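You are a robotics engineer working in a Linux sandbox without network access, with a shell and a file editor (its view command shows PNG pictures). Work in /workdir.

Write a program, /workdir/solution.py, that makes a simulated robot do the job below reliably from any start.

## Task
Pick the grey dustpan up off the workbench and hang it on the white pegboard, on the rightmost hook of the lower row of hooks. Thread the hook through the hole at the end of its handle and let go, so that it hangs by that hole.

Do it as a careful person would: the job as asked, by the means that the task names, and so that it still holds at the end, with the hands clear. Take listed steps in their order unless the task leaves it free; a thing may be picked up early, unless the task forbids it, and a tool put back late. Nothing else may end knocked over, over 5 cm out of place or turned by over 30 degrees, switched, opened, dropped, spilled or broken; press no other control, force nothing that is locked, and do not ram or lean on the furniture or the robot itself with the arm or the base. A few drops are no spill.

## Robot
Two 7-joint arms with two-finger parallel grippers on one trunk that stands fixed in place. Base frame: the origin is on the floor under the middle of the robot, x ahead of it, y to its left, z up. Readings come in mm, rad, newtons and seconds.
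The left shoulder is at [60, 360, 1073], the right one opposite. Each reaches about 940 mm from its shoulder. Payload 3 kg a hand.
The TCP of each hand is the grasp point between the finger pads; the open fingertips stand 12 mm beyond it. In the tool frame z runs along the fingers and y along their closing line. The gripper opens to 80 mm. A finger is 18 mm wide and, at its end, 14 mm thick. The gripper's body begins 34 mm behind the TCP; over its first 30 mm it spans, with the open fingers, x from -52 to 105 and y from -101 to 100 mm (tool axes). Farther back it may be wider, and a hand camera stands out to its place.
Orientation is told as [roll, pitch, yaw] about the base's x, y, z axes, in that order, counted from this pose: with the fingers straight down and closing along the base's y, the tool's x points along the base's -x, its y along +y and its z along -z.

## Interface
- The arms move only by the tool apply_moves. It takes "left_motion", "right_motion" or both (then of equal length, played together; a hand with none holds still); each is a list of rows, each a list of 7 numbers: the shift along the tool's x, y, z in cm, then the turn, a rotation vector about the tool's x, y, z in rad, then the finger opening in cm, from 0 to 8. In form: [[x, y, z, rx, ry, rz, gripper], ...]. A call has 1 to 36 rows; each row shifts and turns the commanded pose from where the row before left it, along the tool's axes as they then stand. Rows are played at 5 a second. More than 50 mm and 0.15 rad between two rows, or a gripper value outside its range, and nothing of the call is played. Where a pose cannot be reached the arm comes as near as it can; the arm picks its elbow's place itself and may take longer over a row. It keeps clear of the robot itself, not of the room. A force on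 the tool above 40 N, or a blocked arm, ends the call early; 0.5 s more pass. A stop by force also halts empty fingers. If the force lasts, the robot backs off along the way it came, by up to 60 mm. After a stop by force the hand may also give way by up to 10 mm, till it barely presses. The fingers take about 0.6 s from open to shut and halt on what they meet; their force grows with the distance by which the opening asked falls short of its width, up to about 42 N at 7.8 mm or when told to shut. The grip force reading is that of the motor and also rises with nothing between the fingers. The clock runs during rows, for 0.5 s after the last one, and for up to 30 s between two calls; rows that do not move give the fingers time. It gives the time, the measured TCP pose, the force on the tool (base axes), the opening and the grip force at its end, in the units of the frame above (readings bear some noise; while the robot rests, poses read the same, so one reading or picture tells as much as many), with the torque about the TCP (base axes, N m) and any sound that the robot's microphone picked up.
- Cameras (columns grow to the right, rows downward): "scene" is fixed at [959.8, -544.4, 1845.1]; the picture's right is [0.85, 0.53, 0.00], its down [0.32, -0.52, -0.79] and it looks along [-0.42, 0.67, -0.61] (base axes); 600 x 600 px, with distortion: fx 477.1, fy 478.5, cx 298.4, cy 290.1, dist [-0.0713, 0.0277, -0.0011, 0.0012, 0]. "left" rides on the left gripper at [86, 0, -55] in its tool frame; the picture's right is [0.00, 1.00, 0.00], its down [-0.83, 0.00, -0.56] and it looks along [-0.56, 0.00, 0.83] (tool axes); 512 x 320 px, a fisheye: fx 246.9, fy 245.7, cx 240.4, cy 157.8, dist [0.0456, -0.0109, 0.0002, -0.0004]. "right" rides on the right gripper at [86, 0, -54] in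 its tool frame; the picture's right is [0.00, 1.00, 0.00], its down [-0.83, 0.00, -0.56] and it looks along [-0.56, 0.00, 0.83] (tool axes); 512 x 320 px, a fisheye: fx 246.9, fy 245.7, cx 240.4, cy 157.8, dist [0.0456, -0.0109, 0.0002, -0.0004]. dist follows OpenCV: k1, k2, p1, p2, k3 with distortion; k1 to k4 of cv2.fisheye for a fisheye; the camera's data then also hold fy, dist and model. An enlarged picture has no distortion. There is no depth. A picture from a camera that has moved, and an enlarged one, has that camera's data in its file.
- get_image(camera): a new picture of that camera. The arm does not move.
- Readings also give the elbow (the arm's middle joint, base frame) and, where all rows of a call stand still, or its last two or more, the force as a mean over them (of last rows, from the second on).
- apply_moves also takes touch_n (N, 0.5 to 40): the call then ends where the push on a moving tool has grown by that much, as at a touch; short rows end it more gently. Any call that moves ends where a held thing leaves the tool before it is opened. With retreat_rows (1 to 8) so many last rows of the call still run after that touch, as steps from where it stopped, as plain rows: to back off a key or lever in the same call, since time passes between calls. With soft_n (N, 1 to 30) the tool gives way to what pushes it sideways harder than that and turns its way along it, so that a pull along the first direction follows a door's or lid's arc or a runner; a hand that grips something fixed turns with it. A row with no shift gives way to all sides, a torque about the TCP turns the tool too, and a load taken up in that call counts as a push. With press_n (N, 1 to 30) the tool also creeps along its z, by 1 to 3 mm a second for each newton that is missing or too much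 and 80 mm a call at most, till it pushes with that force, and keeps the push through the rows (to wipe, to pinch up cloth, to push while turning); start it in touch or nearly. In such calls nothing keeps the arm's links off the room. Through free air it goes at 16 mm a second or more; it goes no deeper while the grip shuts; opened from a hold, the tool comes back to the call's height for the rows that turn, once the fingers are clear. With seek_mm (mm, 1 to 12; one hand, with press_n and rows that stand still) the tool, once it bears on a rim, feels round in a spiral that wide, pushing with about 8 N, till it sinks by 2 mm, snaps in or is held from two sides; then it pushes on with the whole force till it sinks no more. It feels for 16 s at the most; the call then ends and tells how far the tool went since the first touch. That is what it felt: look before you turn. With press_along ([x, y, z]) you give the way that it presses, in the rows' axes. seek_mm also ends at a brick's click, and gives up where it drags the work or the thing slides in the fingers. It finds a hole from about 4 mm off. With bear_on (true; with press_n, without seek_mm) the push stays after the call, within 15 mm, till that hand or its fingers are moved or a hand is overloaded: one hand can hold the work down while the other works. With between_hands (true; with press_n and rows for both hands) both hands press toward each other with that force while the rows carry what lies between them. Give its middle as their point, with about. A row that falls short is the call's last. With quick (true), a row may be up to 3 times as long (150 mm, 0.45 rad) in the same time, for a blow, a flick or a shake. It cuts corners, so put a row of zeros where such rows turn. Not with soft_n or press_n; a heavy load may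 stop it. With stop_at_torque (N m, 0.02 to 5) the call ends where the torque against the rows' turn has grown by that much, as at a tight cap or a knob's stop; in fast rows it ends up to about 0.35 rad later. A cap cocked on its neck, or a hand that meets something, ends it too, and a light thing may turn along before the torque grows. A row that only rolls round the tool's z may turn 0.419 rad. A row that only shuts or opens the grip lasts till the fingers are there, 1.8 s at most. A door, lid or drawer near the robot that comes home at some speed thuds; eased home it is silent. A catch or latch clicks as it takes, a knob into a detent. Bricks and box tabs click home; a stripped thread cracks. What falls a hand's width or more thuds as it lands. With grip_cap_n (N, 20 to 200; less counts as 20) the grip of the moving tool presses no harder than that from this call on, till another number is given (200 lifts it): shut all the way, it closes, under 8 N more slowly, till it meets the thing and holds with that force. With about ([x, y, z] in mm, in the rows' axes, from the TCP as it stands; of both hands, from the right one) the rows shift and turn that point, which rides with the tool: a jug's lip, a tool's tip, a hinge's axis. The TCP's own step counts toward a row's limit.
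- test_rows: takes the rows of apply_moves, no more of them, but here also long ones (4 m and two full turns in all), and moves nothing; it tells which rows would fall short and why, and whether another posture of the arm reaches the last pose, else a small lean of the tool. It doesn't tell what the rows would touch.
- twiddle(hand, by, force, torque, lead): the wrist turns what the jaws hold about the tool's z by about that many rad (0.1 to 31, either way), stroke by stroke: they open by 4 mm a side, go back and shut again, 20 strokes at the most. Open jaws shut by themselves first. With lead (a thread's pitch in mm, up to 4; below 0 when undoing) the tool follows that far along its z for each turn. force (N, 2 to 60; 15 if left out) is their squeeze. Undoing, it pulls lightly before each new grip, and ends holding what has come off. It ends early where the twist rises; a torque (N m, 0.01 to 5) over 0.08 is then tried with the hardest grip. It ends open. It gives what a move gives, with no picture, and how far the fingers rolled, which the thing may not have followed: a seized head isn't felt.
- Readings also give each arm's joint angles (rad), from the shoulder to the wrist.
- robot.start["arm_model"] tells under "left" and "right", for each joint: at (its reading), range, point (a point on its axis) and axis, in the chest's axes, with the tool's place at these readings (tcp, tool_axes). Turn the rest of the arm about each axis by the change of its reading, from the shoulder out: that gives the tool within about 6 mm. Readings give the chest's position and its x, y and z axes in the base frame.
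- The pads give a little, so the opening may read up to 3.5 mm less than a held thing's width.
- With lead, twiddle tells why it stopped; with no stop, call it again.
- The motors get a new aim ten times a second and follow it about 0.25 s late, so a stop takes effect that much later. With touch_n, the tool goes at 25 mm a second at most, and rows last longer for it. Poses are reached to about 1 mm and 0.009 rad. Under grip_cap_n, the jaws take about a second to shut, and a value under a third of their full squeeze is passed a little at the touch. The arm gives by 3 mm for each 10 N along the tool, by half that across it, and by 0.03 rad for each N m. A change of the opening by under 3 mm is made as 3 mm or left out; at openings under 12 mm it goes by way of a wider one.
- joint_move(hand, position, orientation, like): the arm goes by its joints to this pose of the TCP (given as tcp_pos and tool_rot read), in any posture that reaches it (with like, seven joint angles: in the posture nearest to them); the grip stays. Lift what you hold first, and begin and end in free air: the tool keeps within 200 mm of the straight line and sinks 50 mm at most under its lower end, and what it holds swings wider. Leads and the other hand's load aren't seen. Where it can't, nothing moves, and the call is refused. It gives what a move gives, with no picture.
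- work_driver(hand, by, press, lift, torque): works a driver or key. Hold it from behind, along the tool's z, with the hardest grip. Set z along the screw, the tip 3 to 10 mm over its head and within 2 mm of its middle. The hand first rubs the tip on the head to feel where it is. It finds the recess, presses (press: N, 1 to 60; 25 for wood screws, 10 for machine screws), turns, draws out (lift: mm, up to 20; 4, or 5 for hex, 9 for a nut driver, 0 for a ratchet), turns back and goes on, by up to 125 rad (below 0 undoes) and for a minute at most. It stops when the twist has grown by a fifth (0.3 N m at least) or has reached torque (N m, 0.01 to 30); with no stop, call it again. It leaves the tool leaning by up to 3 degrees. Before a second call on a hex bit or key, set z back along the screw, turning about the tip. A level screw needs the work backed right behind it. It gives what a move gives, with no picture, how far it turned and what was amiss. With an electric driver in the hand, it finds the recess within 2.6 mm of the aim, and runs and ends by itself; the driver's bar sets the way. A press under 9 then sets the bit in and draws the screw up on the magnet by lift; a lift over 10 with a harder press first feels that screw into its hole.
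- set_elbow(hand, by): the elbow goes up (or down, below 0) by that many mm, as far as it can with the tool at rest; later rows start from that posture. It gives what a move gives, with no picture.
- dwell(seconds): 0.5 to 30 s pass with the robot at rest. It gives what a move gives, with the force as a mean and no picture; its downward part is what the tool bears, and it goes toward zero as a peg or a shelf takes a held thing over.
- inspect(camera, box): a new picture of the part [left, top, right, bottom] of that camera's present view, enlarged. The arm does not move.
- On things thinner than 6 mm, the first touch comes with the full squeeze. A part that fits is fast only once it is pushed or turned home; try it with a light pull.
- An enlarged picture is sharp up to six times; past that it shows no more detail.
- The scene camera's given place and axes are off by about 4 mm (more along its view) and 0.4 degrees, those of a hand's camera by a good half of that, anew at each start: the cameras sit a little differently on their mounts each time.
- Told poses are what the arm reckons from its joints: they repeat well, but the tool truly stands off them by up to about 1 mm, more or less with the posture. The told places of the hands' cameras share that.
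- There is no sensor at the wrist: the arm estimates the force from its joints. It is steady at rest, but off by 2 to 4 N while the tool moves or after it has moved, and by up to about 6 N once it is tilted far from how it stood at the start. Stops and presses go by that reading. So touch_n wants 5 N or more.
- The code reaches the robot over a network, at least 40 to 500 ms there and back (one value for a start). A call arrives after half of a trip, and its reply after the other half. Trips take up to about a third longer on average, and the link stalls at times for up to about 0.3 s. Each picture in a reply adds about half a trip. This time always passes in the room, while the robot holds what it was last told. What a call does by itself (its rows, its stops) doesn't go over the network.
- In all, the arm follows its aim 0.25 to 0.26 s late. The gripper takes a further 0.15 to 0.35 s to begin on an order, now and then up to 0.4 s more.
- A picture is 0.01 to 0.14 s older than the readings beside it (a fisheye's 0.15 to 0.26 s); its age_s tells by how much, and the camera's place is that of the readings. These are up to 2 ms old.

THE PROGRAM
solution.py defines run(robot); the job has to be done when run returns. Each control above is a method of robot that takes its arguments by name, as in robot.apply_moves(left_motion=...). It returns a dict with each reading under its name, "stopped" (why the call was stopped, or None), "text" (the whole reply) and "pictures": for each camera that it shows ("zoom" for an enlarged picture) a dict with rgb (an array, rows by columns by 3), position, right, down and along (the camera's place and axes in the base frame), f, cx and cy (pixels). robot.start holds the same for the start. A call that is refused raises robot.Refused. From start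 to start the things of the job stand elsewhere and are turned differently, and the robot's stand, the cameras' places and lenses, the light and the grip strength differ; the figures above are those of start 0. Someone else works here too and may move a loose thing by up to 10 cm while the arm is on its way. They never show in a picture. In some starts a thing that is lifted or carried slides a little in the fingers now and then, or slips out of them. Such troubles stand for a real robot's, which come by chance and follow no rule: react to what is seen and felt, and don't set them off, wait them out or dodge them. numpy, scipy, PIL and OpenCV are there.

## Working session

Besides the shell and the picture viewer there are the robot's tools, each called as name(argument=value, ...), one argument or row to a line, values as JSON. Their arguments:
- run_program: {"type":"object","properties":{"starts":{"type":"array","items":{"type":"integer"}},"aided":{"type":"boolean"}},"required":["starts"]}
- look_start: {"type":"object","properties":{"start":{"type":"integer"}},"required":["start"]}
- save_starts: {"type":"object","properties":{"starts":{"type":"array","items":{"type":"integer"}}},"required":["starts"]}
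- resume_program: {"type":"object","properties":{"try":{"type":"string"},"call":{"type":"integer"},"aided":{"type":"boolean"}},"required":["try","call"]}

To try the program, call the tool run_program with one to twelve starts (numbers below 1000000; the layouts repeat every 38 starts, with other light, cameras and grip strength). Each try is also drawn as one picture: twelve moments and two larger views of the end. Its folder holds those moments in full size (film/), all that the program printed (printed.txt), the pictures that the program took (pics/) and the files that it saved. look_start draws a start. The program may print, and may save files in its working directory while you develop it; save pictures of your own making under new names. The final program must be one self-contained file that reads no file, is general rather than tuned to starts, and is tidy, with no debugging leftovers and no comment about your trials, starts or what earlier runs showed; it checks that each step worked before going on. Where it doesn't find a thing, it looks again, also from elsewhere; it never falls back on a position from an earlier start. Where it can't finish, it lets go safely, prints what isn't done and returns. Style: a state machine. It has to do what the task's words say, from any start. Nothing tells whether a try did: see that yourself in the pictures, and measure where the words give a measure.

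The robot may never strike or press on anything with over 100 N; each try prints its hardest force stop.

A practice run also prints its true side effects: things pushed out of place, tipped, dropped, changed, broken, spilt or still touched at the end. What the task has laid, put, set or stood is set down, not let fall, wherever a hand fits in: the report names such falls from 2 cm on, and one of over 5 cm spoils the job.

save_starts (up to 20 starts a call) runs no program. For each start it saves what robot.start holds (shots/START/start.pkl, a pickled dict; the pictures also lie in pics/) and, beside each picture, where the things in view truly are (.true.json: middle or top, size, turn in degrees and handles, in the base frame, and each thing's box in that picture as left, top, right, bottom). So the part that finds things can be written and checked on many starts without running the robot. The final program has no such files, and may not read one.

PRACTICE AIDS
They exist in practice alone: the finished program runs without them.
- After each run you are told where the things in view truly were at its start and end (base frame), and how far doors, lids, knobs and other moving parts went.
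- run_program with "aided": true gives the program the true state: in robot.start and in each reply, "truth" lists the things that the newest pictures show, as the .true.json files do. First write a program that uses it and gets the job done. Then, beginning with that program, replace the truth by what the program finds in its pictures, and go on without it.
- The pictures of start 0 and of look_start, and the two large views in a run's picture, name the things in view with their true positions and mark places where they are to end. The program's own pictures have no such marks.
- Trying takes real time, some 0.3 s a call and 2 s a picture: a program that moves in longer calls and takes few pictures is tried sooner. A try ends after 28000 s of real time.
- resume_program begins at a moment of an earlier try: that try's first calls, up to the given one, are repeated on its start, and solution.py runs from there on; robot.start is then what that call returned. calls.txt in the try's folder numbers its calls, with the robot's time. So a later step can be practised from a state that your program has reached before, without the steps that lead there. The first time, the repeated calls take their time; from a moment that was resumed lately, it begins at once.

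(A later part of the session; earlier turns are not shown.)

```bash
cd /workdir && python3 dev/sum.py 035 | cut -c1-330; for s in 55 112 74; do echo "--- $s"; sed -n '/^bearing/,$p' runs/035_start$s/log.txt | grep -vE "^propped|^\[ \[|^held|^ grip|^ astray" | cut -c1-230 | head -32; done
```

```text
46 F35 dr 0.75 hk 3 0.63 mg 16 ly 1.18 mv 5 held 0.71 lean [12, 11] tr 40.0 sg [0.51, 0.57, 0.54] hm 1.6 ins [-0.18, -6.88, 13.71] thF 5 hang [0.67] {'plan': 2, 'reach': 2, 'grasp': 2} stops 0 ref 0 OK
55 F29 dr 0.83 hk 3 0.64 mg 18 ly 0 mv 0 held 0 lean  tr  sg [] hm 0 ins  thF  hang [] {'plan': 12, 'reach': 12, 'seek_pan': 12} stops 0 ref 0 FAIL
62 F21 dr 0.73 hk 3 0.59 mg 16 ly 1.13 mv 7 held 0.74 lean [19, 18] tr 41.0 sg [0.4, 0.39] hm 1.2 ins [-0.5, -6.34, 13.81] thF 4 hang [0.64] {'plan': 2, 'reach': 2, 'grasp': 2} stops 0 ref 0 OK
64 F41 dr 0.65 hk 3 0.57 mg 25 ly 0.91 mv 4 held 0.7 lean [20, 20] tr 31.0 sg [0.42, 0.46] hm 0.8 ins [0.01, -6.59, 14.0] thF 3 hang [0.64] {'plan': 2, 'reach': 2, 'grasp': 2} stops 0 ref 0 OK
66 F35 dr 0.76 hk 3 0.63 mg 18 ly 1.52 mv 8 held 0.65 lean [5, 4] tr 40.0 sg [0.44, 0.48] hm 2.0 ins [-0.08, -5.78, 13.32] thF 3 hang [0.64] {} stops 0 ref 0 OK
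70 F31 dr 0.78 hk 3 0.61 mg 14 ly 1.46 mv 5 held 0.72 lean [20, 20] tr 40.0 sg [0.42, 0.42] hm 2.2 ins [0.1, -6.14, 14.25] thF 7 hang [0.66] {} stops 1 ref 0 OK
74 F40 dr 0.82 hk 3 0.62 mg 7 ly 1.33 mv 5 held 0.65 lean [4, 3] tr 35.0 sg [0.49, 0.49] hm 0.2 ins [0.46, -6.48, 13.68] thF 1 hang [0.63] {'plan': 2, 'reach': 2} stops 0 ref 0 OK
84 F23 dr 0.74 hk 3 0.64 mg 18 ly 1.21 mv 4 held 0.73 lean [8, 7] tr 41.0 sg [0.41, 0.44] hm 1.7 ins [-0.41, -6.33, 13.53] thF 4 hang [0.68] {'plan': 2, 'reach': 2, 'grasp': 2} stops 0 ref 0 OK
93 F23 dr 0.84 hk 3 0.62 mg 10 ly 1.48 mv 3 held 0.63 lean [4, 4] tr 39.0 sg [0.54, 0.57] hm 1.9 ins [0.42, -7.45, 14.46] thF 5 hang [0.69] {} stops 0 ref 0 OK
100 F34 dr 0.75 hk 3 0.57 mg 25 ly 1.17 mv 3 held 0.74 lean [20, 19] tr 40.0 sg [0.4, 0.45] hm 0.3 ins [1.16, -6.23, 13.97] thF 4 hang [0.65] {'plan': 2, 'reach': 2, 'grasp': 2} stops 0 ref 0 OK
112 F37 dr 0.79 hk 3 0.59 mg 1 ly 1.26 mv 13 held 0 lean  tr  sg [] hm 0 ins  thF  hang [] {'plan': 12, 'reach': 12, 'seek_pan': 12} stops 2 ref 0 FAIL
150 F34 dr 0.81 hk 3 0.66 mg 4 ly 1.37 mv 7 held 0.64 lean [5, 4] tr 27.0 sg [0.42, 0.44] hm 0.9 ins [-0.01, -5.67, 14.4] thF 2 hang [0.66] {} stops 0 ref 0 OK
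--- 55
bearing -40 20 215.00
bearing -10 55 174.99
bearing 35 25 195.00
hook [0.73 0.64 0.69] [ 1.26 -0.45 3.98 -0. -1.02 0.89 0.56 -0. -0. 0. -0.12 -0.01 -0.24 0.11 -0.01 0.02 0.01 0.02 0.22]
hook at [ 841.02 -129.87 1401.76] [ -0. -0. -90.01]
== plan 67.7
pick 3.29 16.77 -75.0 4.0 4.0 0.55 [ 0.73 -1.09 -1.03 2.82 -1. 1.27 -1.51] [ 0.57 0.31 -0.29 0.93 -0.06 1.39 -3.05]
== reach 67.7
reach: the right arm found no free way
== seek_pan 73.1
== plan 76.1
pick 5.32 18.11 -75.0 4.0 4.0 0.55 [ 0.74 -1.06 -1.04 2.81 -1. 1.25 -1.5 ] [ 0.57 0.31 -0.29 0.93 -0.06 1.39 -3.05]
== reach 76.1
reach: the right arm found no free way
== seek_pan 84.4
== plan 87.9
pick 5.38 18.14 -75.0 4.0 4.0 0.55 [ 0.74 -1.06 -1.04 2.81 -1. 1.25 -1.5 ] [ 0.57 0.31 -0.29 0.93 -0.06 1.39 -3.05]
== reach 87.9
reach: the right arm found no free way
== seek_pan 96.6
== plan 99.9
pick 5.34 18.12 -75.0 4.0 4.0 0.55 [ 0.74 -1.06 -1.04 2.81 -1. 1.25 -1.5 ] [ 0.57 0.31 -0.29 0.93 -0.06 1.39 -3.05]
== reach 99.9
reach: the right arm found no free way
== seek_pan 108.4
== plan 111.7
pick 5.34 18.12 -75.0 4.0 4.0 0.55 [ 0.74 -1.06 -1.04 2.81 -1. 1.25 -1.5 ] [ 0.57 0.31 -0.29 0.93 -0.06 1.39 -3.05]
== reach 111.7
reach: the right arm found no free way
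== seek_pan 120.4
== plan 124.0
pick 5.36 18.13 -75.0 4.0 4.0 0.55 [ 0.74 -1.06 -1.04 2.81 -1. 1.25 -1.5 ] [ 0.57 0.31 -0.29 0.93 -0.06 1.39 -3.05]
--- 112
bearing -40 20 214.99
bearing -10 55 174.99
bearing 35 25 194.99
hook [0.71 0.59 0.7 ] [-2.28 3.16 2.75 0. 1.08 -1.29 3.72 -0. 0. -0. 0.03 0.17 0.03 0.07 -0.06 0.17 -0.09 -0.11 -0.2 ]
hook at [ 791.28 -79.42 1401.92] [ 0. 0. -89.97]
== plan 60.5
pick -17.38 1.43 -75.0 4.0 4.0 15.04 [ 0.8 -1.27 -0.62 2.91 -0.91 1.56 -1.28] [ 0.76 0.19 -0.34 1.1 -0.15 1.36 -2.92]
slide 840 18.18 'right' 5.98 [[ 0.98 0. -0.17 -60. ] [ 0. -1. 0. 0. ] [ -0.17 0. -0.98 -6.58]] [-11.34 102.33 0. ] [ 0. 0. -33.15] 
== reach 60.5
lying [0.65 0.81] 0.69
moved 12.59 0.00 
== grasp 87.2
lying [0.49 0.69] 0.67
moved 1.99 0.00 
squeeze 22.1 36.8 [-0.3 -0.2 1.2]
== slide 98.6
stopped: stopped in row 12 right hand : the force on the tool changed by as much as was asked; the commanded pose now lies on the row's line as far along as the tool got 20.87 0.16
stopped: stopped in row 1 right hand : the force on the tool changed by as much as was asked; the commanded pose now lies on the row's line as far along as the tool got 89.56 0.01
== seek_pan 104.7
== plan 105.7
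slide 14342 25.0 'left' 5.45 [[ -0.98 -0. 0.17 -30. ] [ 0.07 0.91 0.42 0. ] [ -0.16 0.42 -0.89 -3.79]] [-40.22 59.86 0. ] [ 0. 0. -23.68] 
== reach 105.7
reach: the right arm found no free way
== seek_pan 105.7
== plan 123.3
slide 15285 25.0 'left' 5.61 [[ -0.98 -0. 0.17 -30. ] [ 0.07 0.91 0.42 0. ] [ -0.16 0.42 -0.89 -3.79]] [-50.24 59.8 0. ] [ 0. 0. -28.41] 
== reach 123.3
reach: the right arm found no free way
== seek_pan 123.3
== plan 142.0
slide 15276 25.0 'left' 5.43 [[ -0.98 -0. 0.17 -30. ] [ 0.07 0.91 0.42 0. ] [ -0.16 0.42 -0.89 -3.79]] [-90.22 59.66 0. ] [ 0. 0. -23.68] 
== reach 142.0
--- 74
bearing -40 20 215.00
bearing -10 55 174.99
bearing 35 25 195.00
hook [0.7 0.62 0.68] [-0.58 -2.88 3.56 -0. 0.21 0.59 -2.78 -0. -0. 0. -0. -0.26 -0.17 -0.03 0.17 -0. 0.04 0.09 0.17]
hook at [ 791.16 -78.97 1401.86] [ -0. -0. -90.19]
== plan 64.3
pick -10.22 6.81 -75.0 4.0 4.0 0.0 [ 0.74 -1.23 -0.97 2.91 -0.98 1.38 -1.41] [ 0.76 0.19 -0.34 1.1 -0.15 1.36 -2.92]
slide 1290 25.0 'right' 7.21 [[ 0.98 0. 0.17 -30. ] [ 0. -1. 0. 0. ] [ 0.17 0. -0.98 -3.79]] [ -6.85 111.59 0. ] [ 0. 0. -37.88] 
== reach 64.3
reach: the right arm found no free way
== seek_pan 72.3
== plan 75.2
pick -10.02 6.97 -75.0 4.0 4.0 0.0 [ 0.73 -1.23 -0.97 2.91 -0.99 1.37 -1.43] [ 0.76 0.19 -0.34 1.1 -0.15 1.36 -2.92]
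slide 7810 25.0 'right' 4.13 [[ 0.98 0. 0.17 -30. ] [ 0. -1. 0. 0. ] [ 0.17 0. -0.98 -3.79]] [-21.98 151.05 0. ] [ 0. 0. -52.09] 
== reach 75.2
lying [0.63 0.77] 0.68
moved 5.28 0.00 
== grasp 101.7
lying [0.52 0.72] 0.71
moved 0.27 0.00 
squeeze 22.0 40.2 [0.6 0.1 1.3]
== lift 113.3
== carry 116.1
hang margins 25.0 25.0 [ 0.76 0.18 -0.34 1.11 -0.15 1.35 -2.92]
transport [ 39. 35. 46. 51. 54. 56. 68. 81. 107. 134. 142. 132. 155. 152. 145. 129. 112. 98. 83. 69. 58. 49. 43. 40.] [1. 0. 0. 0. 0. 0. 0. 0. 0. 0. 0. 0. 0. 0. 0. 0. 0. 0. 0. 0. 0. 0. 0. 0.]
== align 139.2
swing 3.0
sight [0.49] [-0.2 -0.2 -0. ] [ 0.1 0.07 -0.03]
 hook moved [-0.12 0.11 0.02]
sight [0.49] [ 0.2 -0.1 -0. ] [-0.15 0.01 0.16]
 hook moved [ 0.05 0.09 -0.16]
== insert 146.5
```

View /workdir/runs/035_start112/film.png

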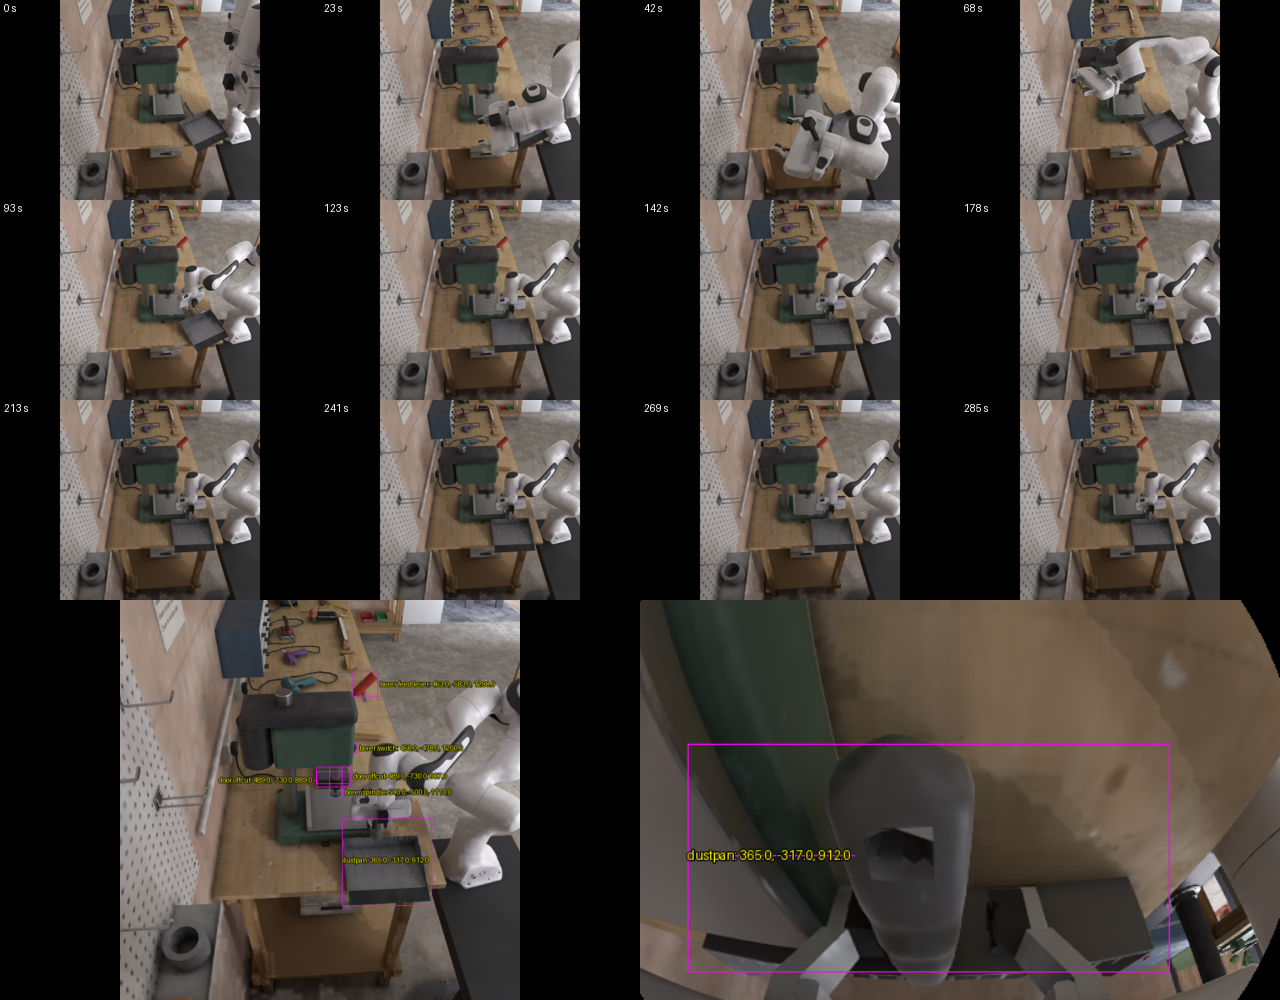

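```bash
cd /workdir; ls src dev; wc -l src/*; cat src/40_plan.py
```

```text
dev:
a.jpg
aided.py
aided0.py
build.sh
env.py
head.py
lib.py
m.py
sheet.py
sheet0.jpg
sheet1.jpg
sheet2.jpg
sheet3.jpg
sub.py
sum.py
t1.py
t10.py
t11.py
t12.py
t13.py
t14.py
t15.py
t16.py
t17.py
t18.py
t19.py
t2.py
t20.py
t21.py
t22.py
t23.py
t24.py
t25.py
t26.py
t27.py
t27s.py
t28.py
t29.py
t3.py
t30.py
t31.py
t32.py
t33.py
t34.py
t35.py
t36.py
t37.py
t38.py
t39.py
t4.py
t40.py
t41.py
t42.py
t43.py
t5.py
t6.py
t7.py
t8.py
t9.py
x.py
x_moved.py
x_once.py
x_watch.py

src:
10_geometry.py
20_shapes.py
30_arm.py
40_plan.py
50_camera.py
55_edges.py
60_find.py
70_rig.py
75_room.py
80_job.py
  109 src/10_geometry.py
  122 src/20_shapes.py
  101 src/30_arm.py
  144 src/40_plan.py
   90 src/50_camera.py
  151 src/55_edges.py
  394 src/60_find.py
  152 src/70_rig.py
  237 src/75_room.py
  446 src/80_job.py
 1946 total

# ------------------------------------------------------------------ planning

WIDE_BERTH, LEAST_BERTH = 50.0, 18.0
ENOUGH, AMPLE = 8.0, 25.0

# The fingers feel their way down to the handle, and may stop so far short of the planned grip.
SHALLOWEST = 6.5


class Space:
    """What one arm has to keep clear of, and its ways among these things."""

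    def __init__(self, arm, obstacles, other, opening, load=None, lever=np.inf):
        self.arm = arm
        self.obstacles = [(inverse(frame), boxes) for frame, boxes in obstacles]
        self.other = other
        self.load, self.lever = load, lever
        self.in_tool = np.vstack([HAND_BALLS, finger_balls(opening)])
        self.parts = len(LINK_BALLS) + np.array([0, len(HAND_BALLS), len(self.in_tool)])
        if load is not None:
            self.in_tool = np.vstack([self.in_tool, np.c_[apply(load, PAN_BALLS[:, :3]), PAN_BALLS[:, 3]]])
        self.rng = np.random.default_rng(0)

    def clearances(self, q):
        """The room left round the links, the hand, the fingers and the load, for each row of q."""
        centres, radii, _ = self.arm.shape(q, self.in_tool)
        room = np.full(centres.shape[:2], 200.0)
        moving = centres[:, 4:]
        for into, boxes in self.obstacles:
            room[:, 4:] = np.minimum(room[:, 4:], box_distance(apply(into, moving), boxes) - radii[4:])

        def apart(a, b, b_radii):
            square = (a ** 2).sum(-1)[..., None] + (b ** 2).sum(-1)[..., None, :] - 2 * a @ np.swapaxes(b, -1, -2)
            return (np.sqrt(np.maximum(square, 0)) - b_radii).min(-1)

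        room = np.minimum(room, apart(centres, self.other[:, :3], self.other[:, 3]) - radii - 15)
        upper, wrist = np.searchsorted(LINK_OF_BALL, (4, 5))
        room[:, wrist:] = np.minimum(room[:, wrist:], apart(
            centres[:, wrist:], centres[:, :upper], radii[:upper]) - radii[wrist:] - 15)
        return [part.min(1, initial=200.0) for part in np.split(room, self.parts, axis=1)]

    def clearance(self, q):
        return np.minimum.reduce(self.clearances(q))

    def postures(self, targets, seeds=10, near=None):
        """Postures that reach each target: the index of the target, and the posture."""
        index = np.repeat(np.arange(len(targets)), seeds)
        targets = np.asarray(targets)[index]
        away = targets[:, :3, 3] - self.arm.shoulder
        sense = self.arm.axes[0, 2]
        swivel = self.rng.uniform(-1.3, 1.3, len(index))
        q = np.tile([0, 0.2, 0, 1.5, 0, 1.5, 0], (len(index), 1))
        q[:, 0] = sense * np.arctan2(away[:, 1], away[:, 0]) + swivel
        q[:, 2] = -swivel
        q[:, 1] += self.rng.uniform(-0.7, 0.5, len(index))
        q[:, 4] = self.rng.uniform(-1, 1, len(index))
        q[:, 6] = self.rng.uniform(*self.arm.limits[6], len(index))
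        if near is not None:
            q[::seeds] = near
        q, met = self.arm.solve(q, targets, 30)
        return index[met], q[met]

    def best_postures(self, target, now):
        """The postures that reach the target with room to spare, mild and near ones first."""
        q = self.postures([target], 30, now)[1]
        if not len(q):
            return q
        room = self.clearance(q)
        cost = self.arm.awkwardness(q) + np.linalg.norm(q - now, axis=1) - np.minimum(room, WIDE_BERTH) / 25
        return q[[i for i in np.argsort(cost) if room[i] > 5]]

    def trace(self, q, ways):
        """Follows straight ways (one for all, or one for each row of q), as the arm does. Gives the last
        postures and each way's margin: the least room left at the joints' stops and round the arm."""
        ways = np.broadcast_to(ways, (len(q), *np.shape(ways)[-3:]))
        margin = self.margin(q)
        for targets in np.swapaxes(ways, 0, 1):
            q, met = self.arm.solve(q, targets, 6)
            margin = np.where(met, np.minimum(margin, self.margin(q)), -AMPLE)
        return q, margin

    def margin(self, q):
        """The least room left at the joints' stops and round the arm, for each row of q."""
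        links, hand, fingers, load = self.clearances(q)
        return np.minimum.reduce([100 * self.arm.slack(q), links - 10, 1.5 * hand, 1.5 * (fingers + SHALLOWEST),
                                  load + 25]).clip(-AMPLE, AMPLE)

    def along(self, paths, parts):
        """Postures along paths of five knots, so many to a join. With a load they are bent so that it
        hangs as it does at the steeper end of the path for most of the way."""
        shares = np.linspace(0, 1, 4 * parts + 1)[:, None]
        q = np.maximum(1 - np.abs(4 * shares - np.arange(5)), 0) @ paths
        if self.load is None:
            return q
        tools = self.arm.tools(q.reshape(-1, 7))
        up = tools[:, 2, :3].reshape(len(paths), -1, 3)
        first, last = up[0, [0, -1]]
        blend = np.clip(3 * shares - 2 * ((first - last) @ self.load[:3, 0] > 0), 0, 1)
        wanted = unit(first + blend * (last - first))
        angles = np.arccos(np.clip((wanted * up).sum(-1, keepdims=True), -1, 1))
        tools[:, :3, :3] @= Rotation.from_rotvec((unit(np.cross(wanted, up)) * angles).reshape(-1, 3)).as_matrix()
        return self.arm.solve(q.reshape(-1, 7), tools, 5)[0].reshape(q.shape)

    def route(self, start, goal):
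        """The knots of a path from start to goal that keeps clear of everything, or None."""
        ends = self.clearance(np.array([start, goal]))
        span = max(np.linalg.norm(goal - start), 0.5)

        def cost(paths):
            q = self.along(paths, 6)
            steps = np.linalg.norm(np.diff(q, axis=1), axis=2)
            q = q[:, 1:].reshape(-1, 7)
            trouble = (np.maximum(WIDE_BERTH - self.clearance(q), 0) / 15) ** 2 + self.tipping(q)
            return (steps ** 2 * 24 / span + trouble.reshape(steps.shape) * (steps + 0.03)).sum(1)

        def clear(path, berth):
            q = self.along(path[None], 40)[0]
            needed = np.minimum(berth, np.minimum(ends[0] - 3 + 40 * np.abs(q - start).max(1),
                                                  ends[1] - 3 + 40 * np.abs(q - goal).max(1)))
            return (self.clearance(q) > needed).all() and np.abs(np.diff(q, axis=0)).max() < 0.12

        best = np.linspace(start, goal, 5)
        if self.load is None and clear(best, WIDE_BERTH):
            return best[[0, -1]]
        for attempt in range(24):
            spread = np.clip(span / 4, 0.15, 0.6) * (1, 0.5, 0.25)[attempt % 3]
            noise = self.rng.normal(size=(24, 1, 7)) * [[0.7], [1], [0.7]] + 0.5 * self.rng.normal(size=(24, 3, 7))
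            tried = np.tile(best, (25, 1, 1))
            tried[1:, 1:-1] = np.clip(best[1:-1] + spread * noise * self.rng.uniform(0, 1, (24, 1, 7)),
                                      self.arm.limits[:, 0] + 0.08, self.arm.limits[:, 1] - 0.08)
            best = tried[cost(tried).argmin()]
            if attempt >= (5 if self.load is None else 14) and attempt % 3 == 2 and clear(best, LEAST_BERTH):
                return best
        return None

    def tipping(self, q):
        """A cost for holding the load so that it may pivot in the fingers, or askew, or near a joint's stop."""
        if self.load is None:
            return np.zeros(len(q))
        up = self.arm.tools(q)[:, 2, :3]
        lever = np.abs(np.cross(apply(self.load, PAN_WEIGHT), up)[:, 1])
        return (40 * np.maximum(lever / self.lever - 0.75, 0) + 20 * np.maximum(np.abs(up[:, 1]) - 0.2, 0)
                + 20 * np.maximum(0.2 - self.arm.slack(q), 0))
```

```bash
cd /workdir; cat src/70_rig.py src/75_room.py
```

```text
# ------------------------------------------------------------------ the robot

class Setback(Exception):
    """A step has not worked."""


class Dropped(Setback):
    """The dustpan has left the fingers."""


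# The fingers' force on a handle, as a multiple of their force when shut on nothing.
FULL_PER_EMPTY_GRIP = 1.27


class Rig:
    """The robot's controls in terms of poses, with the latest readings."""

    def __init__(self, robot):
        self.robot = robot
        self.reading = robot.start
        self.arms = {hand: Arm(robot.start, hand) for hand in HANDS}
        self.aim = {hand: self.tool(hand) for hand in HANDS}
        self.opening = dict.fromkeys(HANDS, 80.0)
        self.mount_error = dict.fromkeys(HANDS + ("scene",), np.eye(4))
        self.holder = None

    def tool(self, hand):
        rot = Rotation.from_euler("xyz", self.reading[hand + "_tool_rot"]).as_matrix() @ FINGERS_DOWN
        return pose(rot, self.reading[hand + "_tcp_pos"])

    def joints(self, hand):
        return np.array(self.reading[hand + "_joint angles"])

    def width(self, hand):
        return self.reading[hand + "_gripper_width"]

    def force(self, hand):
        return np.array(self.reading[hand + "_ft_force"])

    def body(self, hand, with_camera=True):
        """Balls that cover the arm and its hand as they stand."""
        in_tool = np.vstack([HAND_BALLS if with_camera else HAND_BALLS[:-1], finger_balls(self.width(hand))])
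        own = self.arms[hand].shape(self.joints(hand), in_tool[:0])
        return np.vstack([np.c_[own[0][0], own[1]], np.c_[apply(self.tool(hand), in_tool[:, :3]), in_tool[:, 3]]])

    def note(self, reading):
        """Keeps the reading, and notices when the dustpan has left the fingers."""
        self.reading = reading
        if self.holder and self.width(self.holder) < 0.6 * HANDLE_WIDTH:
            print("dropped:", reading["text"][:900])  # DEV
            self.rebase(self.holder)
            self.holder = None
            raise Dropped("the dustpan slipped out of the fingers")

    def rebase(self, hand):
        """Counts further rows from where the tool is measured to be, since rows add up small errors."""
        self.aim[hand] = self.tool(hand)

    def rest(self, seconds):
        self.note(self.robot.dwell(seconds=seconds))

    def follow(self, hand, poses, **options):
        """Plays one row for each pose. False if the arm was stopped or fell short."""
        steps = [inverse(a) @ b for a, b in zip([self.aim[hand], *poses], poses)]
        rows = [[float(v) for v in (*step[:3, 3] / 10, *rotvec(step[:3, :3]), self.opening[hand] / 10)]
                for step in steps]
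        for first in range(0, len(rows), 36):
            self.note(self.robot.apply_moves(**{hand + "_motion": rows[first:first + 36]}, **options))
            self.aim[hand] = poses[min(first + 36, len(rows)) - 1]
            dist, angle = gap(self.aim[hand], self.tool(hand))
            if self.reading["stopped"] or dist > 12 or angle > 0.12:
                print("stopped:", self.reading["stopped"], dist, angle)  # DEV
                self.rebase(hand)
                return False
        return True

    def glide(self, hand, targets, step=30, angle=0.1, **options):
        """Goes straight from target to target, in rows of at most this step and angle."""
        corners = [self.aim[hand], *np.reshape(targets, (-1, 4, 4))]
        poses = np.vstack([between(a, b, step, angle) for a, b in zip(corners, corners[1:])])
        return self.follow(hand, poses, **options)

    def open_to(self, hand, opening):
        self.opening[hand] = opening
        if self.holder == hand:
            self.holder = None
        self.follow(hand, [self.aim[hand]] * 4)

    def squeeze(self, hand):
        """Shuts the fingers and gives their force."""
        self.opening[hand] = 0.0
        self.follow(hand, [self.aim[hand]] * 7)
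        print("squeeze", self.width(hand), self.reading[hand + "_gripper_force"], self.force(hand))  # DEV
        return self.reading[hand + "_gripper_force"]

    def astray(self, hand, posture):
        """How far the arm's links stand from where they would in this posture."""
        planned, reached = self.arms[hand].shape(np.array([posture, self.joints(hand)]), HAND_BALLS)[0][:, 4:]
        return np.linalg.norm(planned - reached, axis=1).max()

    def take_posture(self, hand, posture, target):
        """Goes by the joints to a target nearby. False if the arm was stopped or took another posture."""
        angles = Rotation.from_matrix(target[:3, :3] @ FINGERS_DOWN).as_euler("xyz")
        try:
            self.note(self.robot.joint_move(hand=hand, position=target[:3, 3].tolist(),
                                            orientation=angles.tolist(), like=posture.tolist()))
            self.rebase(hand)
            arrived = not self.reading["stopped"]
        except self.robot.Refused:
            print("refused", self.joints(hand), posture)  # DEV
            arrived = self.glide(hand, target)
        if not arrived or self.astray(hand, posture) >= 45: print("swing stopped:", self.reading["stopped"], self.joints(hand), posture)  # DEV
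        return arrived and self.astray(hand, posture) < 45

    def swing(self, hand, path, target):
        """Goes by the joints along a path of postures that ends at the target. False if it did not get there."""
        pieces = np.vstack([np.linspace(a, b, 2 + int(np.abs(b - a).max() / 0.55))[1:] for a, b in zip(path, path[1:])])
        poses = [*self.arms[hand].tools(pieces)[:-1], target]
        return all(self.take_posture(hand, posture, goal) for posture, goal in zip(pieces, poses))

    def convey(self, hand, postures, poses):
        """Glides through the tool poses of these postures, and brings the elbow back to them if it has drifted."""
        if not self.glide(hand, poses, 25, 0.09):
            return False
        print("  astray", self.astray(hand, postures[-1]), self.joints(hand), postures[-1])  # DEV
        return self.astray(hand, postures[-1]) < 30 or self.take_posture(hand, postures[-1], poses[-1])

    def view(self, camera, picture):
        cover = np.vstack([self.body(hand, with_camera=hand != camera) for hand in HANDS])
        return View(picture, cover, self.mount_error[camera])

    def picture(self, camera):
        return self.view(camera, self.robot.get_image(camera=camera)["pictures"][camera])

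    def enlarge(self, camera, box):
        return self.view(camera, self.robot.inspect(camera=camera, box=[int(v) for v in box])["pictures"]["zoom"])

    def close_up(self, hand, points):
        """The hand camera's whole picture at rest, and an enlarged one of the square round these points."""
        self.rest(0.5)
        whole = self.picture(hand)
        pixels = np.clip(whole.project(points), 0, whole.size)
        side = np.clip(np.ptp(pixels, axis=0).max(), 60, whole.size.min())
        corner = np.clip((pixels.min(0) + pixels.max(0) - side) / 2, 0, whole.size - side)
        return [whole, self.enlarge(hand, (*corner, *(corner + side)))]

    def panorama(self, hand):
        """Enlarged pictures of all that the hand's camera sees clear of the fingers."""
        self.rest(0.5)
        return [self.enlarge(hand, (left, 5, left + 205, 210)) for left in (0, 145, 290)]


# ------------------------------------------------------------------ choosing grips and ways

HOVER = 90.0
PLAY = 12.0
CELL = 10
HANGING_GRIPS = [(along, lean * DEG) for along in (-75, -62) for lean in (20, 12, 28, 4, 36)]
LEAST_LEAN = -2 * DEG
TIPPED_GRIP = grip_on_handle(-75, -22 * DEG)
PAN_FOOTPRINT = np.vstack([lattice([PAN_LIP, PAN_BACK], np.linspace(-PAN_HALF, PAN_HALF, 17), [0]),
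                           lattice(np.linspace(PAN_LIP, PAN_BACK, 15), [-PAN_HALF, PAN_HALF], [0]),
                           lattice(np.linspace(PAN_BACK, 13, 9), [-11, 11], [0])])

Pick = namedtuple("Pick", "hand grip postures way margin lifts")


def other(hand):
    return HANDS[hand == "left"]


def above(tools, heights=(HOVER / 3, 2 * HOVER / 3, HOVER)):
    """Tool poses drawn up from the handle by these heights, as steeply as the fingers' faces allow."""
    closing = tools[..., None, :3, 1]
    raised = np.repeat(tools[..., None, :, :], len(heights), -3)
    raised[..., :3, 3] += unit(Z - closing * closing[..., 2:]) * np.array(heights)[:, None]
    return raised


def sliding_grips():
    """Every grip on the handle, camera either way, that keeps the gripper's body off the dustpan."""
    grips = [grip_on_handle(along, lean * DEG, roll * DEG) @ turn(Z, flip) for along in (-60, -30)
             for flip in (0, np.pi) for lean in (10, -10, 30, -30) for roll in (0, 25, -25)]
    return [grip for grip in grips
            if (box_distance(apply(grip, HAND_BALLS[:, :3]), PAN_BOXES) - HAND_BALLS[:, 3]).min() > 3]


def hangable(grip):
    """Whether the hand's camera stays clear of the hook's tip with the dustpan held so."""
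    return lean_of(grip) > LEAST_LEAN - 3 * DEG


def entry_swing(grip, lever):
    """How far the dustpan hangs down from being square to the tip as the tip enters the hole."""
    return np.clip(least_tilt(grip, 0.95 * lever) - SQUARE_TO_TIP, 3 * DEG, MOST_SWING)


def arrival(grip, lever):
    """The dustpan in the hook frame at the end of the carry, hanging steeply enough not to pivot."""
    return before_hook(max(least_tilt(grip, 0.72 * lever) - SQUARE_TO_TIP, entry_swing(grip, lever)))


def in_line_with_tip(height, swing, held):
    """The dustpan in the hook frame, so high over the tip that the hand's camera sees the tip through the hole."""
    level = on_hook(TIP, swing)
    return level @ pose(pos=height * unit((inverse(held) @ HAND_EYE)[:3, 3]) / np.cos(swing))


class Room:
    """What has been found so far, and what the arms can do among it."""

    def __init__(self, rig):
        self.rig = rig
        self.drill = self.board = self.hook = self.pan = None
        self.bench_views = []
        self.blocked = []
        self.lever = np.inf

    def space(self, hand, opening, load=None, near=()):
        """The arm's surroundings, less those that it means to be near to ("bench", "pan", "hook", "arm")."""
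        fixed = STAND_BOXES + UNSEEN_BOXES
        if not ("bench" in near and load is not None):
            fixed = fixed + [(200, 2000, -2000, 2000, 0, BENCH_TOP + (0 if "bench" in near else 20))]
        things = [(np.eye(4), fixed), (self.drill, DRILL_BOXES), (self.board, WALL_BOXES),
                  (self.hook, NEIGHBOUR_BOXES) if "hook" in near else (self.board, [HOOKS_BOX]),
                  (None if "pan" in near or load is not None else self.pan, PAN_BOXES)]
        neighbour = balls([0, 0, 0], 1) if "arm" in near else self.rig.body(other(hand))
        return Space(self.rig.arms[hand], [thing for thing in things if thing[0] is not None], neighbour,
                     opening, load, self.lever)

    def hanging_postures(self, hand, grip):
        """Postures at the end of the carry from which the arm can thread and let go, with their margins."""
        space = self.space(hand, HANDLE_WIDTH, inverse(grip), ("hook", "arm"))
        swing = entry_swing(grip, self.lever)
        way = self.hook @ np.array([arrival(grip, self.lever), over_tip(15, swing), *threading(swing)[2::2]]) @ grip
        q = space.postures(way[:1], 36, self.rig.joints(hand))[1]
        if not len(q):
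            return q, np.zeros(0)
        return q, space.trace(q, [*way[1:], way[-1] @ shift(0, 0, -50)])[1]

    def taking_postures(self, hand, pans, grip, seeds):
        """Postures that hold the handle of each of these dustpans: which one, the posture, the posture
        over it and the margin of the way down."""
        space = self.space(hand, width_in(grip) + PLAY, None, ("bench", "pan", "arm"))
        index, q = space.postures(pans @ grip, seeds, self.rig.joints(hand))
        for place in self.blocked:
            free = np.linalg.norm((pans[index] @ grip)[:, :3, 3] - place, axis=1) > 9
            index, q = index[free], q[free]
        if not len(q):
            return index, q, q, np.zeros(0)
        return index, q, *space.trace(q, above(pans[index] @ grip))

    def carrying_margin(self, hand, q, ways, grip):
        """The last postures and the margins of taking the held dustpan through these poses over the bench."""
        space = self.space(hand, HANDLE_WIDTH, inverse(grip), ("bench", "arm"))
        return space.trace(q, ways @ grip)

    def lowering(self, pick, grip):
        """Tool poses that lay the dustpan back, lip first, and the postures to begin them in, best first.
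        As the lip bears on the bench, the dustpan turns back by as much as it has tipped in the fingers."""
        sag = max(lean_of(pick.grip) - lean_of(grip), 0)
        tilt = np.arcsin(pick.way[-1][2, 0]) + sag + 0.01
        way = np.array([self.pan @ pan @ grip @ turn(Y, sag * (1 - np.arcsin(pan[2, 0]) / tilt))
                        for pan in (np.eye(4), *raising(tilt))])
        space = self.space(pick.hand, HANDLE_WIDTH + PLAY, None, ("bench", "pan"))
        q = space.postures(way[:1], 48, pick.postures[0])[1]
        if len(q):
            q, margins = space.trace(q, way[1:])
            q = q[np.argsort(np.linalg.norm(q - self.rig.joints(pick.hand), axis=1) - margins)]
        return way[::-1], q

    def lookout(self, hand, spot):
        """A pose, with its postures, from which the hand's camera looks down on a spot of the bench."""
        space, now = self.space(hand, self.rig.width(hand)), self.rig.joints(hand)
        outward = unit((spot - space.arm.shoulder) * (1, 1, 0))
        for back, height in ((60, 430), (200, 430), (60, 640), (300, 560)):
            target = looking_at(spot, spot - back * outward + height * Z, -outward)
            q = space.best_postures(target, now)
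            if len(q):
                break
        return target, q

    def picks(self, hand):
        """Ways for this hand to take the dustpan. Each comes with its score, the grip as it will be once the
        dustpan is lifted, and the postures in which the carry begins and ends."""
        arm, now = self.rig.arms[hand], self.rig.joints(hand)
        for along, lean in HANGING_GRIPS:
            grip = grip_on_handle(along, lean)
            _, q, hover, down = self.taking_postures(hand, self.pan[None], grip, 48)
            if not len(q) or entry_swing(grip, self.lever) >= MOST_SWING and along != HANGING_GRIPS[0][0]:
                continue
            if not (self.hanging_postures(hand, grip)[1] > 0).any():
                continue
            wanted = least_tilt(grip, 0.75 * self.lever)
            for tilt in np.arange(wanted, -1e-6, -10 * DEG):
                kept = lean - max(least_tilt(grip, 0.88 * self.lever) - tilt, 0)
                if kept < LEAST_LEAN:
                    break
                lifted, up = self.carrying_margin(hand, q, self.pan @ raising(tilt), grip)
                up = np.minimum(up, down)
                hanging, there = self.hanging_postures(hand, grip_on_handle(along, kept)) if up.max() > 0 else ([], [])
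                if not len(hanging):
                    continue
                margin = np.minimum(up[:, None], there)
                score = (margin + 0.2 * (up[:, None] + there) - 2.5 * spatial.distance.cdist(lifted, hanging)
                         - (2 * arm.awkwardness(hover) + np.linalg.norm(hover - now, axis=1))[:, None]
                         - 0.25 * (abs(kept - 20 * DEG) + wanted - tilt) / DEG - 0.2 * abs(along + 75))
                row, column = np.unravel_index(score.argmax(), score.shape)
                if margin[row, column] > 0:
                    yield (score.max(), Pick(hand, grip, hover[[row]], raising(tilt), margin[row, column], True),
                           grip_on_handle(along, kept), lifted[row], hanging[column])

    def plan_pick(self, hand):
        """The best way for this hand to take the dustpan so that it can carry and hang it, or None."""
        for _, pick, grip, lifted, hanging in sorted(self.picks(hand), key=lambda found: -found[0])[:6]:
            print("pick", _, pick.margin, grip[0, 3], lean_of(pick.grip) / DEG, lean_of(grip) / DEG, np.arcsin(pick.way[-1][2, 0]) / DEG, lifted, hanging)  # DEV
            if self.space(hand, HANDLE_WIDTH, inverse(grip), ("arm",)).route(lifted, hanging) is not None:
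                return pick
        return None

    def map_round_pan(self, middle, cells):
        """For a grid round the dustpan's weight: the distance to the nearest other thing, and the cells that
        are sure to bear the dustpan."""
        grid = apply(middle, lattice(cells, cells, [0])).reshape(len(cells), len(cells), 3)
        covered = box_distance(apply(inverse(self.pan), grid + 40 * Z), PAN_BOXES) < 25
        drill = np.full(covered.shape, np.inf)
        if self.drill is not None:
            drill = box_distance(apply(inverse(self.drill), grid + 10 * Z), DRILL_GREEN[:1])
        bench, things = map_bench(self.bench_views, grid, covered | (drill < 25))
        free = np.minimum(drill, CELL * ndimage.distance_transform_edt(~things) if things.any() else np.inf)
        for arm in self.rig.arms.values():
            free = np.minimum(free, np.linalg.norm((grid - arm.shoulder)[..., :2], axis=-1) - arm.balls[0, 3])
        return free.astype(np.float32), cells[np.argwhere(ndimage.binary_erosion(bench, iterations=6) | (drill < 0))]

    def slides(self):
        """The poses that the dustpan can be slid to, meeting nothing and with its weight well on the bench or
        no nearer to an edge than it is. For each, the length of the way and the pose before it on the way."""
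        middle = pose(self.board[:3, :3], (*apply(self.pan, PAN_WEIGHT)[:2], BENCH_TOP))
        cells = np.arange(-500, 501, CELL)
        free, borne = self.map_round_pan(middle, cells)
        borne = np.vstack([borne, (0, 0)]).clip(-270, 270)
        moves = lattice(*(np.arange(low, high + 1, CELL) for low, high in zip(borne.min(0), borne.max(0))),
                        np.arange(-18, 19) * CELL)
        pans = np.tile(np.eye(4), (len(moves), 1, 1))
        pans[:, :3, :3] = Rotation.from_rotvec(np.outer(moves[:, 2] / PAN_HALF, Z)).as_matrix()
        pans[:, :2, 3] = moves[:, :2]
        pans = pans @ inverse(middle) @ self.pan
        outlines = PAN_FOOTPRINT @ pans[:, 1::-1, :3].transpose(0, 2, 1) + pans[:, None, 1::-1, 3]
        room = sample(free, (outlines - cells[0]) / CELL).min(1)
        allowed = room >= min(room[~moves.any(1)][0] - 2, 15)
        tree = spatial.cKDTree(moves[allowed])
        joins = tree.sparse_distance_matrix(tree, 1.8 * CELL, output_type="coo_matrix")
        return middle @ pans[allowed], *dijkstra(joins, indices=tree.query((0, 0, 0))[1], return_predecessors=True)

    def plan_slide(self, hanger):
        """A way for either hand to slide the dustpan to where the hanging hand takes it well, or None."""
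        pans, lengths, before = self.slides()
        ends = np.flatnonzero(before >= 0)
        if not len(ends):
            return None
        ends = np.random.default_rng(0).permutation(ends)[:500]
        grip = grip_on_handle(*HANGING_GRIPS[0])
        index, q, _, down = self.taking_postures(hanger, pans[ends], grip, 6)
        if not len(q):
            return None
        lifted = pans[ends[index], None] @ raising(least_tilt(grip, 0.88 * self.lever))
        worth = np.full(len(ends), -AMPLE)
        np.maximum.at(worth, index, np.minimum(self.carrying_margin(hanger, q, lifted, grip)[1], down))
        starts = [(hand, grip, *self.taking_postures(hand, self.pan[None], grip, 12)[1:])
                  for hand in (hanger, other(hanger)) for grip in sliding_grips()]
        starts = sorted((start for start in starts if len(start[4])), key=lambda start: -start[4].max())[:10]
        best, best_score = None, -np.inf
        for i in np.argsort(lengths[ends] / 40 - worth)[:6]:
            way = [ends[i]]
            while before[way[-1]] >= 0:
                way.append(before[way[-1]])
            way = pans[way[:-1:2][::-1]]
            for hand, grip, q, hover, down in starts:
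                space = self.space(hand, width_in(grip) + PLAY, None, ("bench", "pan", "arm"))
                along = space.trace(q, [*way @ grip, *above(way[-1] @ grip)])[1]
                margin = np.minimum(np.minimum(down, along), worth[i])
                score = margin + 0.2 * worth[i] - 0.7 * space.arm.awkwardness(hover)
                if score.max() > best_score:
                    best_score, row = score.max() + 1, score.argmax()
                    best = Pick(hand, grip, hover[[row]], inverse(self.pan) @ way, margin[row], False)
        print("slide", (before >= 0).sum(), worth.max(), best and (best.hand, best.margin, best.grip[:3], apply(best.way[-1], PAN_WEIGHT) - PAN_WEIGHT, rotvec(best.way[-1][:3, :3]) / DEG))  # DEV
        return best
```

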